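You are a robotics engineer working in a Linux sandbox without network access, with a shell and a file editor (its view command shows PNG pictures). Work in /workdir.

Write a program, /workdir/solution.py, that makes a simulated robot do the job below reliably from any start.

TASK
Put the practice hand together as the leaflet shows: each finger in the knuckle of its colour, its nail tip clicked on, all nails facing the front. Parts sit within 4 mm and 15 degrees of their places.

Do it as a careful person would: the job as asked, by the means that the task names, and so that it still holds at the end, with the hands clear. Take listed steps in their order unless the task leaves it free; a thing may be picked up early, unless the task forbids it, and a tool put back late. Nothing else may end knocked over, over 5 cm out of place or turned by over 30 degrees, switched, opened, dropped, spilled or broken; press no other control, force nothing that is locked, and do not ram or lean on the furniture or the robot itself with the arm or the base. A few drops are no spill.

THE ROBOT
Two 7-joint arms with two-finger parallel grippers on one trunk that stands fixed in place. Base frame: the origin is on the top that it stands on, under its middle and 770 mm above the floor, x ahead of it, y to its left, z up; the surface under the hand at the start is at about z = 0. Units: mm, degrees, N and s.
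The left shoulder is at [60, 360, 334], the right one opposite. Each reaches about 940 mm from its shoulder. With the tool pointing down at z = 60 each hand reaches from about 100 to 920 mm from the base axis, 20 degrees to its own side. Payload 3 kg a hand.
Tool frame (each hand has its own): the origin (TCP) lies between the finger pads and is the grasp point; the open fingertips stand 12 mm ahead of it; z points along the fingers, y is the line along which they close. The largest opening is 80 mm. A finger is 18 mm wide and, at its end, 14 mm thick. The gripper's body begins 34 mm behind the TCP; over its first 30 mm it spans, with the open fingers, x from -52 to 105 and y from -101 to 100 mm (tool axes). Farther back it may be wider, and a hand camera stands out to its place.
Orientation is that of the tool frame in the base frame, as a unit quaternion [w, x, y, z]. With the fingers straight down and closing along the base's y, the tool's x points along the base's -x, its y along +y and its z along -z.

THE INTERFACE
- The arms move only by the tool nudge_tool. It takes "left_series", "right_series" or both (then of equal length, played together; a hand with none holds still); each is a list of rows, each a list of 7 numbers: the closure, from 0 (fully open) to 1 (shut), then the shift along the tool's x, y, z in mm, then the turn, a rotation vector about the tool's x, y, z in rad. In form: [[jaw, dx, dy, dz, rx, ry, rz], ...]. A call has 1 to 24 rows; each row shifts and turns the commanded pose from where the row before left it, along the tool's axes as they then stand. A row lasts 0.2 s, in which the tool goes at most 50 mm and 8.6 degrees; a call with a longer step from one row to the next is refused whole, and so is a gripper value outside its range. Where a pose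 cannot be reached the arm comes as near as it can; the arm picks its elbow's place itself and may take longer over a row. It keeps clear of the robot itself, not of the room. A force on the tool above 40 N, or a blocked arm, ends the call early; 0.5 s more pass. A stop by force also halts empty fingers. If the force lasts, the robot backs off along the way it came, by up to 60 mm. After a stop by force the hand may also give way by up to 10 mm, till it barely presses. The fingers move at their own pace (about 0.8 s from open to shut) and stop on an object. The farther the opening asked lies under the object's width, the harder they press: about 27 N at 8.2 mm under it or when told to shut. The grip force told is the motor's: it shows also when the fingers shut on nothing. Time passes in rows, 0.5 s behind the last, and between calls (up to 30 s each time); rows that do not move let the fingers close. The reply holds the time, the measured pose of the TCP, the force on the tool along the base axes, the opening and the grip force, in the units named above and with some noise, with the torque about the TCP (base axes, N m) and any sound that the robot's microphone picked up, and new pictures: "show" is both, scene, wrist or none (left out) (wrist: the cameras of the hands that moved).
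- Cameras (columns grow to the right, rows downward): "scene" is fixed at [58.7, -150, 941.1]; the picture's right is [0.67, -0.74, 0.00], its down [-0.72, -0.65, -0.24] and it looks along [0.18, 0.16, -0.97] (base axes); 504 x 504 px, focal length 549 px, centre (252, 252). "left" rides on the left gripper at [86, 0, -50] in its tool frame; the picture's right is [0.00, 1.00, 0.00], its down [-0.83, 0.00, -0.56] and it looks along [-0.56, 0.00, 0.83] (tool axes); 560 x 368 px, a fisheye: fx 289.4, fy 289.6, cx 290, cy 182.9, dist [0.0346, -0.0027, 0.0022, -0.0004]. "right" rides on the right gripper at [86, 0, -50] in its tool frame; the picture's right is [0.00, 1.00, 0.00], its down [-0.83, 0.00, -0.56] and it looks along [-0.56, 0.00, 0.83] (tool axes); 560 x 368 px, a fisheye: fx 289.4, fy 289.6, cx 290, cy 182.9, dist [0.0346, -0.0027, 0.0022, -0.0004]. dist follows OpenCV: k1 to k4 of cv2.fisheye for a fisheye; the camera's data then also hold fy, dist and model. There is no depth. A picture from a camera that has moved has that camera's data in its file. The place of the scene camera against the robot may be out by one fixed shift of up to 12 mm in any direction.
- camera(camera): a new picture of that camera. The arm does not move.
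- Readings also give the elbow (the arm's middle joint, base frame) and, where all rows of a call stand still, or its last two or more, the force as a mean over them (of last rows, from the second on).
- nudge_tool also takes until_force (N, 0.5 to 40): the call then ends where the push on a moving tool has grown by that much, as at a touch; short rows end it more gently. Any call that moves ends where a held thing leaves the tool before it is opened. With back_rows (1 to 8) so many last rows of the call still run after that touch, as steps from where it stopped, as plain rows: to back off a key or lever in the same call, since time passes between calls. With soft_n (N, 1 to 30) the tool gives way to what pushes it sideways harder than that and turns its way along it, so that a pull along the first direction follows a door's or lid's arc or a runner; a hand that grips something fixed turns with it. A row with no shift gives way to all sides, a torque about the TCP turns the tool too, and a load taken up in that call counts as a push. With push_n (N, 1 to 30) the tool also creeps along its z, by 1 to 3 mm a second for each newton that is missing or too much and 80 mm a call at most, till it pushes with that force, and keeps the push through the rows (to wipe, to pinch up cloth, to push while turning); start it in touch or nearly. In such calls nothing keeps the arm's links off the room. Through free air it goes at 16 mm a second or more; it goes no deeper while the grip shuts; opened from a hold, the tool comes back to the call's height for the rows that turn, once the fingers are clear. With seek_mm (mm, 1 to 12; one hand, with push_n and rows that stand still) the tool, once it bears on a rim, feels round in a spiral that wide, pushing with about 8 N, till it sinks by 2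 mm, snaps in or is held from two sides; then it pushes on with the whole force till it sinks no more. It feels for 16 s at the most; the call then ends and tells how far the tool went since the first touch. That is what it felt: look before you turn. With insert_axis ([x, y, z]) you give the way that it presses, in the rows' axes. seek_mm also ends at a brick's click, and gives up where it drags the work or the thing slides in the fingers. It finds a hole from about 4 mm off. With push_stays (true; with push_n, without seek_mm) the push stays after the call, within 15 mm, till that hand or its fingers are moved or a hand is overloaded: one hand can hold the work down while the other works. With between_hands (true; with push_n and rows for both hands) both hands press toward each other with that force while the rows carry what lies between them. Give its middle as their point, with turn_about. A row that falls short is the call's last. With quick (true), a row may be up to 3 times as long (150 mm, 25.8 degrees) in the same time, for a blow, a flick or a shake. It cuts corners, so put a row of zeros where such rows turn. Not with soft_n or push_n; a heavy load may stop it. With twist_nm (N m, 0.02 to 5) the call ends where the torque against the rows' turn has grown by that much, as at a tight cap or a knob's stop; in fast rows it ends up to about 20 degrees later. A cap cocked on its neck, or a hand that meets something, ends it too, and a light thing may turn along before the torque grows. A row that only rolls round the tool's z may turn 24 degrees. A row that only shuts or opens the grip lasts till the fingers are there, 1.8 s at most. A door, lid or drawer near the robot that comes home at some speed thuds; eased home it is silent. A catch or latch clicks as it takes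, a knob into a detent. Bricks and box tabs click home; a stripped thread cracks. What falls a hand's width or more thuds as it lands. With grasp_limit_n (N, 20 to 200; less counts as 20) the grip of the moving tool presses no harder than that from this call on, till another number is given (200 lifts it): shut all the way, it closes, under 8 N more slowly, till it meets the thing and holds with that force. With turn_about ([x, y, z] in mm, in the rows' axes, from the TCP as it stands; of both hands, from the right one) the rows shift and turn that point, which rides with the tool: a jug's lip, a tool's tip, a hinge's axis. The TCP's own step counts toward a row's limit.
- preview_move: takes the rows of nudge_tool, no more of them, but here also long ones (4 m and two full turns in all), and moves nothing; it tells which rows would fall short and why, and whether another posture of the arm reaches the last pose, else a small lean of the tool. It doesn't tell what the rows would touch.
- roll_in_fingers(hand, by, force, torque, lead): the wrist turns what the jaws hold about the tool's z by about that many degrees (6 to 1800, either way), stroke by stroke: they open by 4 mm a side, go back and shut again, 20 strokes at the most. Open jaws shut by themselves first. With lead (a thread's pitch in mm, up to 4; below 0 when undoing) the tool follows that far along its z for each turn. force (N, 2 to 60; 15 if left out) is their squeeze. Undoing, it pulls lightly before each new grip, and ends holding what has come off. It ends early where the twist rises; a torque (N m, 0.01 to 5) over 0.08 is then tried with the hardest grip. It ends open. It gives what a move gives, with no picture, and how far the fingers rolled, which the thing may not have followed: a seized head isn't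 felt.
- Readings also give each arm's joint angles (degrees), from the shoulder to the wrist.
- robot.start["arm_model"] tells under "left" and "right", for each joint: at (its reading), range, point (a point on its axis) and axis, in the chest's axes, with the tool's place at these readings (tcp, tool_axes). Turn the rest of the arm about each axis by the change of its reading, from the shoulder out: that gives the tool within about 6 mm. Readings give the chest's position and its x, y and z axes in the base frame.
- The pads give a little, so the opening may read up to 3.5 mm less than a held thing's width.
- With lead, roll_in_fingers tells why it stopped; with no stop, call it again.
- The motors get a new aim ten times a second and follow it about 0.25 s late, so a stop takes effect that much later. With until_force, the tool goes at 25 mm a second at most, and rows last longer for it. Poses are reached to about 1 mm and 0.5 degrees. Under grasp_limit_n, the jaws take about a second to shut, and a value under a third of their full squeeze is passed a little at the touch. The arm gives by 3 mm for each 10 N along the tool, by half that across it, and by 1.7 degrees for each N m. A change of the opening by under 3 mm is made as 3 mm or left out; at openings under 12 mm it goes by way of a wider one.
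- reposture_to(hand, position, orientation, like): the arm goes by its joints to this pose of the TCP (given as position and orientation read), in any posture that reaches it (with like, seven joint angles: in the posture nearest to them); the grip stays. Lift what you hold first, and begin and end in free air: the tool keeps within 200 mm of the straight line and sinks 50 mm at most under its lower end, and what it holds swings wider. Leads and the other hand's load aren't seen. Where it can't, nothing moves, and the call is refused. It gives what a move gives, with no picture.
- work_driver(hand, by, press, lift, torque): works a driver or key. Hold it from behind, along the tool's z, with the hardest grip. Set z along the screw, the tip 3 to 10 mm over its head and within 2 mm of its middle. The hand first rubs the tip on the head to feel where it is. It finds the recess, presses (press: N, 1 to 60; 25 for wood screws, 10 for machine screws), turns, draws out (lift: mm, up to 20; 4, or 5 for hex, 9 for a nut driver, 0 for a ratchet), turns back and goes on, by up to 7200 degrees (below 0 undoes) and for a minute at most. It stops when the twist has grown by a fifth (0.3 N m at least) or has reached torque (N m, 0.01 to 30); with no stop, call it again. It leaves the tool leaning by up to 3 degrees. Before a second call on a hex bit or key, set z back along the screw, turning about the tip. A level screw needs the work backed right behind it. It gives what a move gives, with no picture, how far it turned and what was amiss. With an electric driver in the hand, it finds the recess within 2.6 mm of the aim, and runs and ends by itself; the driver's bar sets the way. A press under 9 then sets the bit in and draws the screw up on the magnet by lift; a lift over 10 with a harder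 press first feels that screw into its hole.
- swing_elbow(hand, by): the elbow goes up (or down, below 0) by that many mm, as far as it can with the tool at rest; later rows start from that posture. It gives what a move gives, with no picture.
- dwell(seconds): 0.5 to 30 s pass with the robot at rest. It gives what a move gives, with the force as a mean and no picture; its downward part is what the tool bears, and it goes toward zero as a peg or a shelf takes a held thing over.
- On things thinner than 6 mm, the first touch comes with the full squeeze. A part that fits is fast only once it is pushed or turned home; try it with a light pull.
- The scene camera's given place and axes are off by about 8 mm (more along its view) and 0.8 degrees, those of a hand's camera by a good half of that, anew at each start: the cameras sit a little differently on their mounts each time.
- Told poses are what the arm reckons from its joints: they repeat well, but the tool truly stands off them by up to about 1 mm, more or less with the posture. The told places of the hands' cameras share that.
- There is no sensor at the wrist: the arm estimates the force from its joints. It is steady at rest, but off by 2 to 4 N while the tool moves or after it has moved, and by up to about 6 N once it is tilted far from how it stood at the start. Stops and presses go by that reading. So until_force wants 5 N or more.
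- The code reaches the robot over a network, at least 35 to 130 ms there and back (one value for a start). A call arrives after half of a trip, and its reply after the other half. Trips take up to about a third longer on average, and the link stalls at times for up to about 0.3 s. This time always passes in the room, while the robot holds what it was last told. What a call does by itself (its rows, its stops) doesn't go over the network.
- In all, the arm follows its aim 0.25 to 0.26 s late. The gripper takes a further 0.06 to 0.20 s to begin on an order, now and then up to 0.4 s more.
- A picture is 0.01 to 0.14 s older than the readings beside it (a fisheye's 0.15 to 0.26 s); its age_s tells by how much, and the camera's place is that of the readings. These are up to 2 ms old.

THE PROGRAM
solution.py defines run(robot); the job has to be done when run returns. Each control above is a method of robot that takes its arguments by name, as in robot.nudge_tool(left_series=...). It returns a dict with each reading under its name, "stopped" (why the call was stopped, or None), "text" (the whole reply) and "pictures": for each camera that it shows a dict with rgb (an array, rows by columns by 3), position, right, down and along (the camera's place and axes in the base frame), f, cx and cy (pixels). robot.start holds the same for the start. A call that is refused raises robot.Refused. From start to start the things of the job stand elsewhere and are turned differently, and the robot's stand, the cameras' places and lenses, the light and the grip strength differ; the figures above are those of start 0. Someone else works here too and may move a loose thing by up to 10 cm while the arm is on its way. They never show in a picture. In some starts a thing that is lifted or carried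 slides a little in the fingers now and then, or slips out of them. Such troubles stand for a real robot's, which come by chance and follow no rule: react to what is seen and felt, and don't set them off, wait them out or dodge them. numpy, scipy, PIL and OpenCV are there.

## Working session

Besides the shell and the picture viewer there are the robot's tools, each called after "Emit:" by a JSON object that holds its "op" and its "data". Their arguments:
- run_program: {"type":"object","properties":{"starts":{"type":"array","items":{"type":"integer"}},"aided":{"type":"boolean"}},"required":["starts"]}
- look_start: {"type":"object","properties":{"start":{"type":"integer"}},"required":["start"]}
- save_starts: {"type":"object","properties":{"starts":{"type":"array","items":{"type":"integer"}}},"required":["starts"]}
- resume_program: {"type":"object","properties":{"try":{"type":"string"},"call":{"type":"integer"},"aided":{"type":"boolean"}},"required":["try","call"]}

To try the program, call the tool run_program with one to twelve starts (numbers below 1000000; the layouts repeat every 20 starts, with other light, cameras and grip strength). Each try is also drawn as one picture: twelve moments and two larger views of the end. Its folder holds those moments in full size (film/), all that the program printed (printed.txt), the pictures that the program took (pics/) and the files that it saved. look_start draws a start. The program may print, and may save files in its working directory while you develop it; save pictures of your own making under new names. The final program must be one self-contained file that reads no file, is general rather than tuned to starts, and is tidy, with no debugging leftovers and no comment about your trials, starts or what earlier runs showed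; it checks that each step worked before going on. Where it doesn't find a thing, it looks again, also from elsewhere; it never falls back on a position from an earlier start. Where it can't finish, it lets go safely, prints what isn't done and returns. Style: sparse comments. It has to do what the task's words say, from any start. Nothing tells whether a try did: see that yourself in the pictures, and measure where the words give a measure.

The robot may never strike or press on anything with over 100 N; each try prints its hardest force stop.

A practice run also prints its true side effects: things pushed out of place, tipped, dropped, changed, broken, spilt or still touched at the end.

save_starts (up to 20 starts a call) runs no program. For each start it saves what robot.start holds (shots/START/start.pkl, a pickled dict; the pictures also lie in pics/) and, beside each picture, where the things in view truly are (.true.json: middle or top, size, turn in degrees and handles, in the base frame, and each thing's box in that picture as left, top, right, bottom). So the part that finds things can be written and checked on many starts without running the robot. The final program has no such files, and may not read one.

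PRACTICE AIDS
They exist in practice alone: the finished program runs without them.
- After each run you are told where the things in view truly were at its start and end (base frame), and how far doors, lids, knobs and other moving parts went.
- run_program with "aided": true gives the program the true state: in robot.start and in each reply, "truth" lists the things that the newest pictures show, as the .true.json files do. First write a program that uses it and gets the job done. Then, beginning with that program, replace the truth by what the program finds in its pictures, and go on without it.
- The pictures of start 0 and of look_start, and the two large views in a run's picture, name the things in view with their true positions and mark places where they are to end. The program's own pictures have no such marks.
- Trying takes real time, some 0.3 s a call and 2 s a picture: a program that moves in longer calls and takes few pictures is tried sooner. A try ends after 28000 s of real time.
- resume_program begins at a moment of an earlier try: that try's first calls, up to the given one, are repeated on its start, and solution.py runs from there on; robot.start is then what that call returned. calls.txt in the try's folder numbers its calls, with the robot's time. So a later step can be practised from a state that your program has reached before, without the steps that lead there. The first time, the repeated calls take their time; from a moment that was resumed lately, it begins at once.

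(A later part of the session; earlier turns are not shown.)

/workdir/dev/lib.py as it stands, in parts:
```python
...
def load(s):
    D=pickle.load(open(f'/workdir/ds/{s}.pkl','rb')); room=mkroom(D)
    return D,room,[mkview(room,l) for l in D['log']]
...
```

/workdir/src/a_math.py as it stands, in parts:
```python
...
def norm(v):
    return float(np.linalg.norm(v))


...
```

View /workdir/v/a.png

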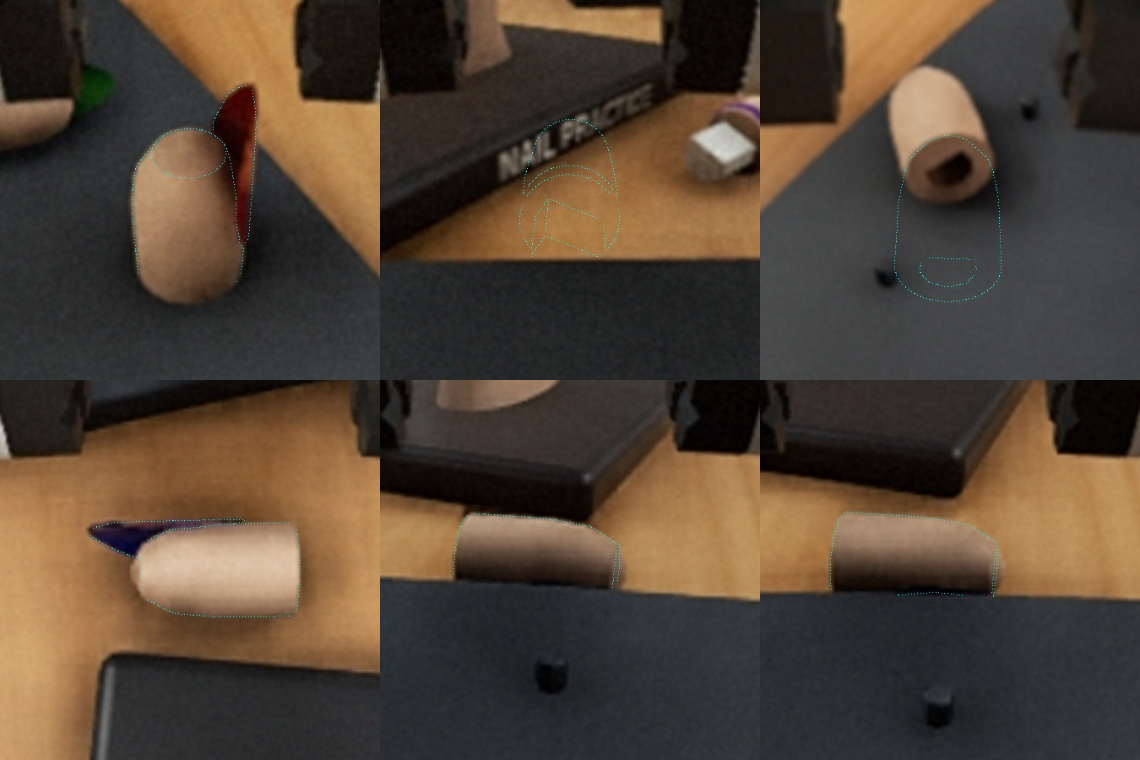

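```bash
cd /workdir; ls runs/038_start64/film | head -20; python3 - <<'EOF'
import cv2,numpy as np,glob
fs=sorted(glob.glob('runs/038_start64/film/*'))
im=cv2.imread(fs[-1]); print(im.shape)
a=cv2.imread('runs/038_start64/film.png'); print(a.shape)
h,w=a.shape[:2]
cv2.imwrite('v/a.png',cv2.resize(a[int(h*0.6):],None,fx=0.8,fy=0.8))
EOF
```

```text
00_0s.png
01_52s.png
02_104s.png
03_181s.png
04_287s.png
05_452s.png
06_736s.png
07_906s.png
08_1114s.png
09_1373s.png
10_1689s.png
11_2010s.png
(400, 640, 3)
(1000, 1280, 3)
```

View /workdir/v/a.png

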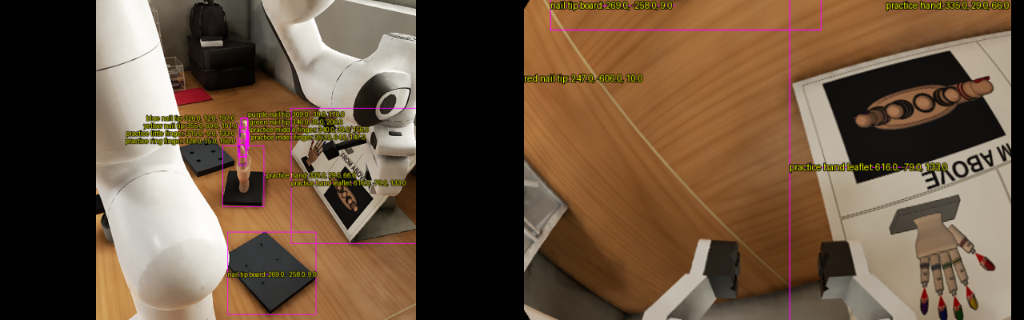

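```bash
cd /workdir; python3 - <<'EOF'
import cv2,numpy as np,glob,json,pickle
fs=sorted(glob.glob('runs/038_start64/pics/*.json')); print(len(fs),fs[-1])
best=[]
for f in fs:
    if 'true' in f: continue
    d=json.load(open(f))
    if 'along' not in d: continue
    for k,T in enumerate(((247,-606,10),(247,620,10))):
        v=np.array(T)-d['position']; c=v@d['along']/np.linalg.norm(v)
        best.append((k,-c,f,np.linalg.norm(v)))
ims=[]
for k in (0,1):
    b=sorted(x for x in best if x[0]==k and 'scene' not in x[2])
    for x in (b[0],b[3]):
        print(x); ims.append(cv2.imread(x[2].replace('.json','.png')))
cv2.imwrite('v/a.png',np.vstack([np.hstack(ims[:2]),np.hstack(ims[2:])]))
EOF
```

```text
235 runs/038_start64/pics/998_right.json
(0, np.float64(-0.9137919249545646), 'runs/038_start64/pics/740_left.json', np.float64(545.0194583682311))
(0, np.float64(-0.8853795840950038), 'runs/038_start64/pics/482_left.json', np.float64(871.7774543999174))
(1, np.float64(-0.9414602487652332), 'runs/038_start64/pics/1039_right.json', np.float64(809.7239591366924))
(1, np.float64(-0.914958194100706), 'runs/038_start64/pics/151_right.json', np.float64(573.6603960532747))
```

View /workdir/v/a.png

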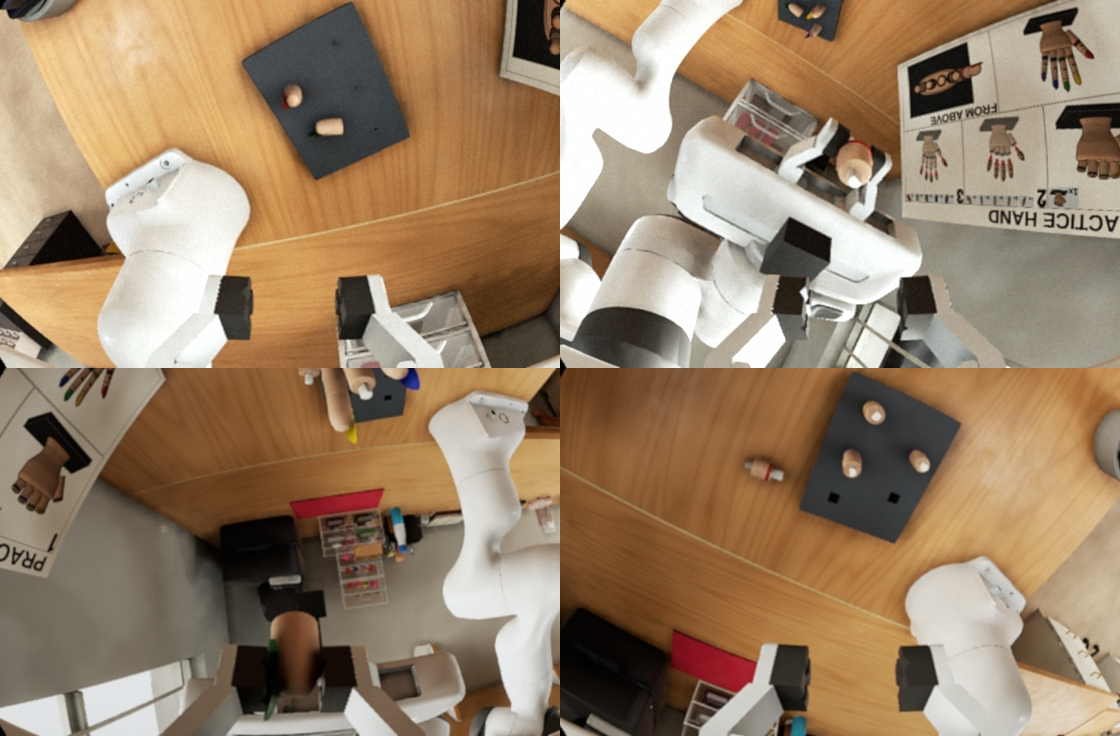

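```bash
cd /workdir; wc -l src/*.py
```

```text
   81 src/a_math.py
  241 src/b_shapes.py
  257 src/c_vision.py
  170 src/c_zsearch.py
  218 src/d_arm.py
  190 src/e_room.py
  188 src/f_plan.py
  175 src/g_survey.py
  303 src/h_job.py
 1823 total
```

```bash
cd /workdir; cat src/h_job.py
```

```text
# The job.

TOUCH = 6
FINGER_PUSHES, TIP_PUSHES = [(TOUCH, 5), (14, 7)], [(18, 5), (26, 9)]
PECKS = [(0, 0, 0), (0, 0, 0), (0, 0, 9), (0, 0, -9), (1, 0, 0), (-1, 0, 0), (0, 1, 0), (0, -1, 0), (0, 0, 18), (0, 0, -18)]


def jaw_frame(hold):
    """A frame on a held part: at the TCP's height, with y across the jaws and z along the part."""
    across = unit(hold.R[1] * (1, 1, 0))
    return Pose(hold.inv.p * Z, np.c_[np.cross(across, Z), across, Z])


def settled(hold):
    """How a part comes to lie when the jaws shut on it: midway between them, and flat on both."""
    frame, along = jaw_frame(hold), unit(hold.R[:, 2] * (1, 0, 1))
    return Pose(hold(frame.p) * (1, 0, 1), np.c_[np.cross(Y, along), Y, along]) @ frame.inv


class Job(Surveyor):
    def work(self):
        for arm in self.arms:
            arm.line(Pose(arm.aim.p + (-40, 0, max(0, 380 - arm.aim.p[2])), arm.aim.R))
        self.assemble()
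        self.finish()

    def assemble(self):
        for _ in range(120):
            try:
                if not self.surveyed:
                    self.retreat()
                    self.survey()
                if not self.step():
                    return
            except Trouble as trouble:
                print(trouble)
                dbg('trouble', self)
                self.surveyed = False
                self.setbacks += 1
            if self.setbacks > 14:
                return

    def step(self):
        """Does the next thing to do; tells whether there was one."""
        stuck = self.setbacks % 4 == 3
        for arm in self.arms:
            if arm.load:
                go_on = self.insert if arm.hold.R[2, 2] < -0.97 else self.hand_over
                self.set_down(arm) if stuck else go_on(arm)
                return True
        due = [f for f in self.fingers if not f.seated] or [t for t in self.tips if not t.seated]
        if not due:
            return self.inspect()
        due = sorted((part for part in due if part.pose), key=lambda part: part.is_tip and not part.standing)
        for part in due:
            pick = self.plan(part)
            if pick:
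                if not (stuck and self.relocate(part)):
                    self.fetch(part, pick)
                return True
        for part in due:
            if self.relocate(part):
                return True
        raise Trouble("no part that is due can be found and reached")

    def fetch(self, part, pick, snug=True):
        arm, (high, hover, _) = pick.route.arm, pick.route.poses
        dbg('fetch', part.name, arm.side, pick.cost, part.standing)
        self.take_over(pick.route)
        arm.jaws(pick.grasp.opening)
        planned, views = part.pose, [arm.look()]
        if not is_there(part, views, self.things(part)):
            raise Trouble(f"the {part.name} is not where it was")
        arm.go(hover, until_force=15)
        views.append(arm.look())
        met = self.fit_part(part, resting(part), views)
        dbg('fit', part, views, met, planned.step_to(part.pose) * (1, 1, 1, 57, 57, 57))
        if met < 0.3:
            raise Trouble(f"the {part.name} is not as it was")
        tool = (part.pose if part.standing else spun_like(part.pose, planned)) @ pick.grasp.pose
        change = (planned @ pick.grasp.pose).inv @ tool
        if norm(change.p) < 4 and change.angle < 20:
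            self.grip(arm, part, tool, snug)
            arm.load = part
            arm.go(shift(z=20) @ tool if part.standing else backed(tool, HOVER), 8, settle=0)
        arm.go(high)
        if arm.load and snug:
            self.fit_load(arm, arm.look())
        return bool(arm.load)

    def grip(self, arm, part, tool, snug=True):
        arm.go(arm.line_up(tool, (HOVER - 5, HOVER - 10)), 3, until_force=TOUCH + 2)
        arm.jaws(0)
        dbg('grip', arm.opening - 2 * part.radius, arm.pose.step_to(tool)[:3], arm.force)
        if arm.opening < 2 * part.radius - 4 or snug and arm.opening > 2 * part.radius + 2:
            raise Trouble(f"the {part.name} is not well between the jaws")
        arm.hold = arm.first_hold = settled(arm.pose.inv @ part.pose) if snug else arm.pose.inv @ part.pose

    def fit_load(self, arm, view):
        """Finds how the part lies in the jaws. Mostly it can only have slid along its axis and spun about it."""
        part, others = arm.load, self.things()
        known = spun_like(arm.first_hold @ shift(z=(arm.first_hold.inv @ arm.hold).p[2]), arm.hold)
        frame = jaw_frame(known)

        def fit(spread, slides, tilts, spins):
            guesses = [{part: view.pose @ known @ frame @ turn(Y, tilt) @ shift(z=slide) @ turn(Z, spin) @ frame.inv}
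                       for slide in slides for tilt in tilts for spin in spins]
            refine_best(guesses, {part: spread}, [view], others, (6, 3, 2),
                        lambda: 0.04 * (abs(spin_to(part.pose, view.pose @ known)) > 8))
            if not part.is_tip:
                pegs = part.portion(2, 4).at(spun_like(part.pose, view.pose @ known))
                part.pose = read_turn(pegs, [view], [*others, part.portion(0, 2)], range(-42, 43, 14), 0.15)
            return refine({part: spread}, [view], others, (2, 1.5)), view.pose.inv @ part.pose

        spins = {0, 15, -15} if part.is_tip else {0}
        met, hold = fit(leeway((0.25, 0.3, 3), (0.3, 0.5, 10), frame), (0, -4), (0,), spins)
        if met < 0.55:
            if part.is_tip:
                spins.add(nail_spin(part.at(view.pose @ spun_like(hold, known)), [view], others))
            better, moved = fit(leeway((2, 0.3, 3), (0.3, 5, 10), frame), (4, 0, -4, -8, -12), (0, 12, -12), spins)
            dbg('loose', met, better)
            if better > met + 0.08:
                met, hold, arm.first_hold = better, moved, moved
        if abs(spin_to(hold, known)) < 8:
            hold = hold @ turn(Z, spin_to(hold, known) / 2)
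        part.pose = view.pose @ hold
        dbg('load', part, [view], met, (arm.first_hold @ frame).step_to(hold @ frame) * (1, 1, 1, 57, 57, 57))
        if met < 0.25:
            raise Trouble(f"the {part.name} is not seen in the {arm.side} hand")
        arm.hold = hold

    def hand_over(self, giver):
        part, taker = giver.load, self.other(giver)
        plan = self.plan_handover(giver, part, giver.hold)
        if not plan:
            return self.set_down(giver)
        dbg('handover', part.name, plan.cost, plan.giving.poses[-1].p, plan.taking.poses[-1].p)
        self.take_over(plan.giving)
        giver.go(plan.giving.poses[-1])
        self.travel(plan.taking)
        taker.jaws(plan.grasp.opening)
        views = [taker.look()]
        taker.go(plan.taking.poses[1])
        views.append(taker.look())
        part.pose = giver.pose @ giver.hold
        for view in views:
            view.carried.append(giver.gripper())
        met = self.fit_part(part, leeway(2, (1.5, 1.5, 15)), views)
        dbg('fit', part, views, met, (giver.pose @ giver.hold).step_to(part.pose) * (1, 1, 1, 57, 57, 57))
        if met < 0.3:
            raise Trouble(f"the {part.name} is not seen in the {giver.side} hand")
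        giver.hold = giver.first_hold = spun_like(giver.hold, giver.pose.inv @ part.pose)
        tool = part.pose @ plan.grasp.pose
        if (plan.taking.poses[-1].inv @ tool).angle > 10:
            return taker.go(plan.taking.poses[0])
        self.grip(taker, part, tool)
        giver.load, taker.load = None, part
        giver.jaws(2 * part.radius + JAW_ROOM)
        giver.go(plan.giving.poses[0])
        self.fit_load(taker, taker.look())

    def insert(self, arm):
        part = arm.load
        grasp = Grasp(0, arm.hold.inv, 2 * part.radius + JAW_ROOM)
        route = self.place_route(arm, part, grasp)
        if not route:
            return self.set_down(arm)
        self.take_over(route)
        views = []
        for height in (20, 7):
            tool, seen = self.aim_at_seat(arm, views)
            if not seen:
                raise Trouble(f"the place of the {part.name} is not where it was")
            arm.go(backed(tool, part.travel + height, arm.hold.R[:, 2]), 2 * height, until_force=15)
        for x, y, spin in PECKS:
            tool, _ = self.aim_at_seat(arm, views)
            if self.push_in(arm, tool @ arm.hold @ shift(x, y) @ turn(Z, spin)):
                break
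            views = []
        else:
            if not self.setbacks:
                raise Trouble(f"the {part.name} does not go in")
            arm.go(backed(arm.aim, HOVER), 12)
            return self.set_down(arm)
        arm.jaws(grasp.opening)
        arm.load, part.seated, self.setbacks = None, True, 0
        self.follow_hand()
        arm.go(backed(arm.aim, HOVER), 12)
        view = arm.look()
        dbg('seated', part, [view])
        if not is_there(part, [view], self.things(part)):
            raise Trouble(f"the {part.name} is not seen in its place")
        self.rise(arm)

    def aim_at_seat(self, arm, views):
        """Looks at the held part and at what receives it; tells where the tool has to go, and whether that was seen."""
        part, before = arm.load, self.hand.pose
        views.append(arm.look())
        self.fit_load(arm, views[-1])
        met = refine({self.hand: STEADY}, views[-3:], self.things(self.hand), (6, 4, 3, 2))
        dbg('base', self.hand, views[-1:], met, before.step_to(self.hand.pose) * (1, 1, 1, 57, 57, 57))
        self.follow_hand()
        seat = self.hand.pose @ part.seat
        if part.is_tip:
            finger = self.fingers[self.tips.index(part)]
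            met = (met + refine({finger: WOBBLING}, views[-3:], self.things(finger), (6, 4, 3, 2))) / 2
            dbg('base', finger, views[-1:], met, seat.step_to(finger.pose @ shift(z=finger.length)) * (1, 1, 1, 57, 57, 57))
            seat = finger.pose @ shift(z=finger.length)
        else:
            first = 3 + 3 * self.fingers.index(part)
            socket, others = self.hand.portion(first, first + 3), [self.hand.portion(0, 3), *self.things(self.hand)]
            local = refine({socket: leeway((1, 1, 0.02), 0.02, part.seat)}, views[-3:], others, (3, 2, 1.5))
            dbg('socket', local, seat.step_to(socket.pose @ part.seat)[:3])
            met, seat = (met + local) / 2, socket.pose @ part.seat
        seen = met > max(0.35, 0.53 - 0.05 * self.setbacks) and is_there(self.hand, views, self.things(self.hand))
        if not seen:
            self.hand.pose = before
            seat = before @ part.seat
        self.follow_hand()
        return seat @ arm.hold.inv, seen

    def push_in(self, arm, seat):
        """Lowers the held part to its seat; if it does not go home, lifts it off again."""
        def short():
            return seat.inv((arm.pose @ arm.hold).p)[2]

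        part, tool, up = arm.load, seat @ arm.hold.inv, arm.hold.R[:, 2]
        foot = arm.hold((0, 0, 0 if part.is_tip else -ROOT_PEG))
        aim = arm.line_up(tool, [part.travel + height for height in (5, 3, 1.2)], foot, up)
        for force, depth in TIP_PUSHES if part.is_tip else FINGER_PUSHES:
            arm.line(backed(aim, -depth, up), 1.2, until_force=force)
            if not part.is_tip and short() > part.travel - 3:
                arm.seek(-up)
                aim = backed(arm.aim, -short(), up)
            home = "snap" in arm.text if part.is_tip else short() < 3
            if not home and force > TOUCH:
                self.fit_load(arm, arm.look())
            dbg('down', short(), arm.pose.step_to(tool) * (1, 1, 1, 57, 57, 57), arm.force, home)
            if home or short() > part.travel - 2:
                break
        home = home or short() < 1
        height = up @ aim.inv(arm.pose.p)
        arm.go(backed(aim, height if home else height + part.travel + 6 - short(), up), 4)
        return home

    def relocate(self, part):
        """Moves a part that cannot be taken as it lies into the open."""
        for pick in self.picks(part, moving_grasps(part))[:4]:
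            if next(self.clearings(pick.route.arm, part, pick.grasp), None):
                if self.fetch(part, pick, snug=False):
                    self.set_down(pick.route.arm)
                return True
        return False

    def set_down(self, arm):
        """Puts the held part on the table, in the open."""
        part, grasp = arm.load, Grasp(0, arm.hold.inv, min(80, arm.opening + JAW_ROOM))
        routes = list(itertools.islice(self.clearings(arm, part, grasp), 8))
        if not routes:
            raise Trouble(f"there is no room to put the {part.name} down")
        route = next((route for route in routes if self.plan(part.at(route.poses[-1] @ arm.hold))), routes[0])
        dbg('set down', part.name, route.poses[-1].p)
        high, hover, tool = route.poses
        self.take_over(route)
        arm.go(hover, until_force=15)
        arm.line(backed(tool, -1), 3, until_force=TOUCH)
        arm.jaws(grasp.opening)
        arm.load, part.pose = None, arm.pose @ arm.hold
        self.setbacks += 1
        arm.go(hover, 8, settle=0)
        arm.go(high)
        self.locate_parts([part], self.look_at([part.centre], 190))

    def inspect(self):
        """Checks all seats once more; tells whether work is left."""
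        routes = self.viewpoints(self.hand.pose((0, 0, 160)), 220, across=self.hand.pose.R[:, 0])
        self.locate_parts(self.parts, self.tour(routes))
        return not all(part.seated for part in self.parts)

    def retreat(self):
        for arm in self.arms:
            if not arm.load:
                arm.jaws(max(32, min(80, arm.opening + JAW_ROOM * (arm.jaw == 1))))
            if np.abs(arm.q - REST).max() > 0.2 and arm.aim.p[2] < 350:
                arm.line(backed(arm.aim, HOVER), 12)

    def finish(self):
        try:
            self.retreat()
            for arm in self.arms:
                if arm.load:
                    self.set_down(arm)
        except Trouble as trouble:
            print(trouble)
        self.park_both()
        left = [part.name for part in self.parts if not part.seated]
        print("not in place: " + ", ".join(left) if left else "the practice hand is complete")


def run(robot):
    Job(robot).work()
```

```bash
cd /workdir; cat src/f_plan.py
```

```text
# Planning: where to look from, how to take hold and where to hand over.

Grasp = namedtuple("Grasp", "cost pose opening")
Pick = namedtuple("Pick", "cost route grasp")
Handover = namedtuple("Handover", "cost giving taking grasp")
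HOVER, JAW_ROOM, STAGGER = 36.0, 12.0, 23.5


def axial_grasps(part, height):
    """Grasps that take a part from its top, closing about front to back. The camera should see a tip's nail."""
    def cost(side, skew):
        wrong_side = 0.04 * abs(part.digit.fan) * (side * part.digit.x < 0)
        return wrong_side + (((skew - 24) / 30) ** 2 if part.is_tip else (skew / 40) ** 2)

    return sorted((Grasp(cost(side, skew), shift(z=height) @ turn(Z, 90 + side * (90 - skew)) @ DOWN,
                         2 * part.radius + JAW_ROOM) for side in (-1, 1) for skew in (0, 18, -18, 36, -36)),
                  key=lambda grasp: grasp.cost)


def from_above(part, height, opening, skew, lean, roll):
    """A tool pose on a lying part; unskewed, it closes across the part with the camera toward its foot."""
    down = unit(-part.pose.R[2] * (1, 1, 0))
    pose = Pose(R=np.c_[-Z, np.cross(down, -Z), down]) @ turn(Z, skew) @ turn(Y, lean) @ turn(X, roll)
    fingertips = pose(box((-9.5, 9.5), (-opening / 2 - 14.5, opening / 2 + 14.5), (11.5,)))
    lift = ((fingertips @ down).max() - part.radius + 1.5) / (pose.R[:, 2] @ down)
    return shift(z=height) @ backed(pose, max(0, lift)) if lift < 9 else None


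def cross_grasps(part):
    """Grasps on a lying part that leave its top free for the other gripper."""
    opening = 2 * part.radius + JAW_ROOM
    ways = [(0, -12, 0), (0, 0, 0.3), (0, -22, 0.3), (180, 12, 0.3), (180, 22, 0.5)]
    grasps = [Grasp(cost + abs(roll) / 15, from_above(part, part.top_hold - STAGGER - abs(lean) / 10, opening,
                                                      skew, lean, roll), opening)
              for skew, lean, cost in ways for roll in (0, 6, -6)]
    return [grasp for grasp in grasps if grasp.pose]


def moving_grasps(part):
    """Grasps that only serve to move a part: from any side, leaning, askew, or by the ends of a lying one."""
    if part.standing:
        return [Grasp(abs(lean) / 30, shift(z=part.deep_hold) @ turn(Z, yaw) @ DOWN @ turn(Y, lean),
                      2 * part.radius + JAW_ROOM) for yaw in range(0, 360, 30) for lean in (0, 15, -15, 30, -30)]
    low, high = (0, TIP_BODY) if part.is_tip else (-ROOT_PEG, part.length + TOP_PEG)
    ways = [(skew, part.length / 2 + off * (part.length / 2 + 3), 2 * part.radius + JAW_ROOM + 0.5 * abs(skew),
             abs(skew) / 30 + abs(off)) for skew in (0, 15, -15, 30, -30) for off in (0, -0.6, 0.6, -1, 1)]
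    if high - low < 62:
        ways += [(90 + skew, (low + high) / 2, high - low + JAW_ROOM, 0.5 + abs(skew) / 20) for skew in (0, 12, -12)]
    grasps = [Grasp(cost + abs(lean) / 30, from_above(part, height, opening, skew + flip, lean, 0), opening)
              for skew, height, opening, cost in ways for flip in (0, 180) for lean in range(-32, 33, 8)]
    return sorted((grasp for grasp in grasps if grasp.pose), key=lambda grasp: grasp.cost)


def cheapest(options):
    return min(filter(None, options), key=lambda option: option[0], default=None)


class Planner(Room):
    def hidden(self, eye, points, things):
        """The share of the points that things hide from an eye."""
        rays, distance = unit(points - eye), np.linalg.norm(points - eye, axis=1)
        hits = [piece.hit(t.pose.inv(eye), rays @ t.pose.R) for t in things for piece in t.shape.pieces]
        return np.mean(np.min(hits + [distance], axis=0) < distance - 2)

    def viewpoints(self, target, distance, arms=None, across=np.zeros(3)):
        """Routes on which free arms look at a target from two sides, if possible across a direction."""
        options = []
        for arm, yaw in itertools.product([arm for arm in arms or self.arms if not arm.load], range(0, 360, 30)):
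            for farther, pitch in ((0, 15), (0, 0), (30, 15), (30, 0), (60, 0)):
                axes = turn(Z, yaw) @ DOWN @ turn(Y, pitch)
                pose = Pose(target - axes(arm.camera.pose((0, 0, distance + farther))), axes.R)
                if self.room_gap(arm.tools(pose), self.obstacles(), 30) >= 30:
                    route = self.route(arm, [pose])
                    if route:
                        hidden = self.hidden(pose(arm.camera.pose.p), target + SIDES[::9] * 8, self.things(*self.parts))
                        cost = route.cost + 2 * hidden + 3 * (pose.R[:, 0] @ across) ** 2 + farther / 20 + self.whim()
                        options.append((cost, yaw, route))
                        break
        chosen = []
        for _, yaw, route in sorted(options, key=lambda option: option[0]):
            if len(chosen) < 2 and all(abs((yaw - other + 180) % 360 - 180) > 80 for other, _ in chosen):
                chosen.append((yaw, route))
        return sorted((route for _, route in chosen), key=lambda route: (route.arm.side, route.q[6]))

    def approach(self, arm, part, pose, grasp, hover):
        """A route down to a part at a pose, with the jaws opened round it."""
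        def gap(poses):
            return self.room_gap([arm.gripper(p, grasp.opening) for p in poses], self.obstacles(part), 8)

        tool = pose @ grasp.pose
        low, below = backed(tool, hover), grasp.pose.inv(part.shape.corners)[:, 2].max()
        tightest = gap([tool, backed(tool, hover / 2), low])
        if tightest < 0.5 or not self.route(arm, [low, tool]):
            return None
        entries = [self.raised(low, below), self.raised(low, below, -tool.R[:, 2]), Pose(low.p + 50 * Z, low.R),
                   backed(low, 40)]
        for cost, high in zip((0, 0, 0.6, 1), entries):
            route = gap(between(low, high)) > min(7, tightest) and self.route(arm, [high, low, tool])
            if route:
                return route._replace(cost=route.cost + cost + (8 - tightest) / 8 + self.whim())

    def picks(self, part, grasps):
        """All ways to pick up a part with these grasps, cheapest first."""
        routes = [(self.approach(arm, part, part.pose, grasp, HOVER), grasp) for grasp in grasps for arm in self.arms]
        return sorted((Pick(route.cost + grasp.cost, route, grasp) for route, grasp in routes if route),
                      key=lambda pick: pick.cost)

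    def place_route(self, arm, part, grasp):
        seat = self.hand.pose @ part.seat
        route = self.approach(arm, part, seat, grasp, part.travel + 20)
        if route:
            mouth = seat(lathe([(1 + TOP_PEG * part.is_tip, 6)], 8))
            eye = (seat @ shift(z=part.travel + 5) @ grasp.pose)(arm.camera.pose.p)
            return route._replace(cost=route.cost + 3 * self.hidden(eye, mouth, self.things(part)))

    def plan(self, part):
        return self.plan_standing(part) if part.standing else self.plan_lying(part)

    def plan_standing(self, part):
        """The best pick after which the same arm can put a standing part in."""
        best = None
        for pick in self.picks(part, axial_grasps(part, part.deep_hold)):
            place = (not best or pick.cost < best.cost) and self.place_route(pick.route.arm, part, pick.grasp)
            if place:
                best = cheapest([best, pick._replace(cost=pick.cost + place.cost)])
        return best

    def plan_lying(self, part):
        """The best pick of a lying part after which the other arm can take it over."""
        def first(arm):
            for pick in [pick for pick in picks if pick.route.arm is arm][:4]:
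                handover = self.plan_handover(arm, part, pick.grasp.pose.inv)
                if handover:
                    return pick._replace(cost=pick.cost + handover.cost)

        picks = self.picks(part, cross_grasps(part))
        return cheapest(map(first, self.arms))

    def plan_handover(self, giver, part, hold):
        """Where the other arm takes a part by its top out of the giver's grasp."""
        taker, holding = self.other(giver), giver.gripper(hold.inv, 2 * part.radius)
        grasps = []
        for grasp in axial_grasps(part, part.top_hold):
            gap = min(holding.gap(taker.gripper(backed(grasp.pose, d), grasp.opening), 3) for d in (0, 20))
            place = gap > 0.8 and self.place_route(taker, part, grasp)
            if place:
                grasps.append(grasp._replace(cost=grasp.cost + place.cost + (3 - gap) / 3))
        grasps.sort(key=lambda grasp: grasp.cost)
        side, back = np.sign(giver.chain.shoulder[1]), -hold.inv.R[:, 2]
        giver_up = turn(Z, -90 - np.degrees(np.arctan2(back[1], back[0])))
        meetings = [(abs(tilt - 45) / 40 + abs(heading) / 50 + abs(spin) / 50 + abs(x - 400) / 200 + z / 300 - 0.9,
                     shift(x, 0, z) @ turn(Z, 90 * (1 + side) + heading) @ turn(X, -tilt) @ turn(Z, spin) @ giver_up)
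                    for tilt in (45, 25, 65) for heading in (0, 35, -35) for spin in (0, 35, -35)
                    for x in (330, 400, 470) for z in (270, 330)]
        best = None
        for cost, place in sorted(meetings, key=lambda meeting: meeting[0]):
            if not grasps or best and best.cost < cost + grasps[0].cost + 1:
                break
            tool = place @ hold.inv
            if self.room_gap([giver.gripper(tool, 40), part.at(place)], self.obstacles(part), 25) < 25:
                continue
            giving = self.route(giver, [backed(tool, 50), tool])
            for grasp in grasps[:4] if giving else []:
                tool = place @ grasp.pose
                if self.room_gap([taker.gripper(tool, 40)], self.obstacles(part), 25) >= 25:
                    taking = self.route(taker, [backed(tool, 90), backed(tool, HOVER), tool], giving.last_q)
                    if taking and self.arm_gap(giver, giving.q, taking.last_q) > 0:
                        total = cost + grasp.cost + giving.cost + taking.cost + self.whim()
                        best = cheapest([best, Handover(total, giving, taking, grasp)])
        return best

    def clearings(self, arm, part, grasp):
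        """Routes on which an arm can set a part down in the open: upright if held by its top, else lying."""
        pose = DOWN @ grasp.pose.inv
        axis = pose.R[:, 2]
        level = Z if axis[2] > 0.8 else unit(axis * (1, 1, 0))
        pose = Pose(R=Rotation.align_vectors([level], [axis])[0].as_matrix()) @ pose
        pose = shift(*-pose(part.shape.centre)[:2], 0.5 - pose(part.shape.corners)[:, 2].min()) @ pose
        grid = np.array([(x, y, 10) for x in range(260, 480, 30) for y in range(-330, 331, 30)], float)
        room = np.min([t.shape.tree.query(t.pose.inv(grid))[0] - 60 * (t in (self.hand, self.leaflet))
                       for t in self.things(part)], axis=0)
        for spot in grid[np.argsort(-np.minimum(room, 70) + np.abs(grid[:, 1]) / 50)[:12]]:
            for heading in self.random.permutation(range(0, 360, 45)):
                route = self.approach(arm, part, shift(*spot[:2]) @ turn(Z, heading) @ pose, grasp, HOVER)
                if route:
                    yield route
```

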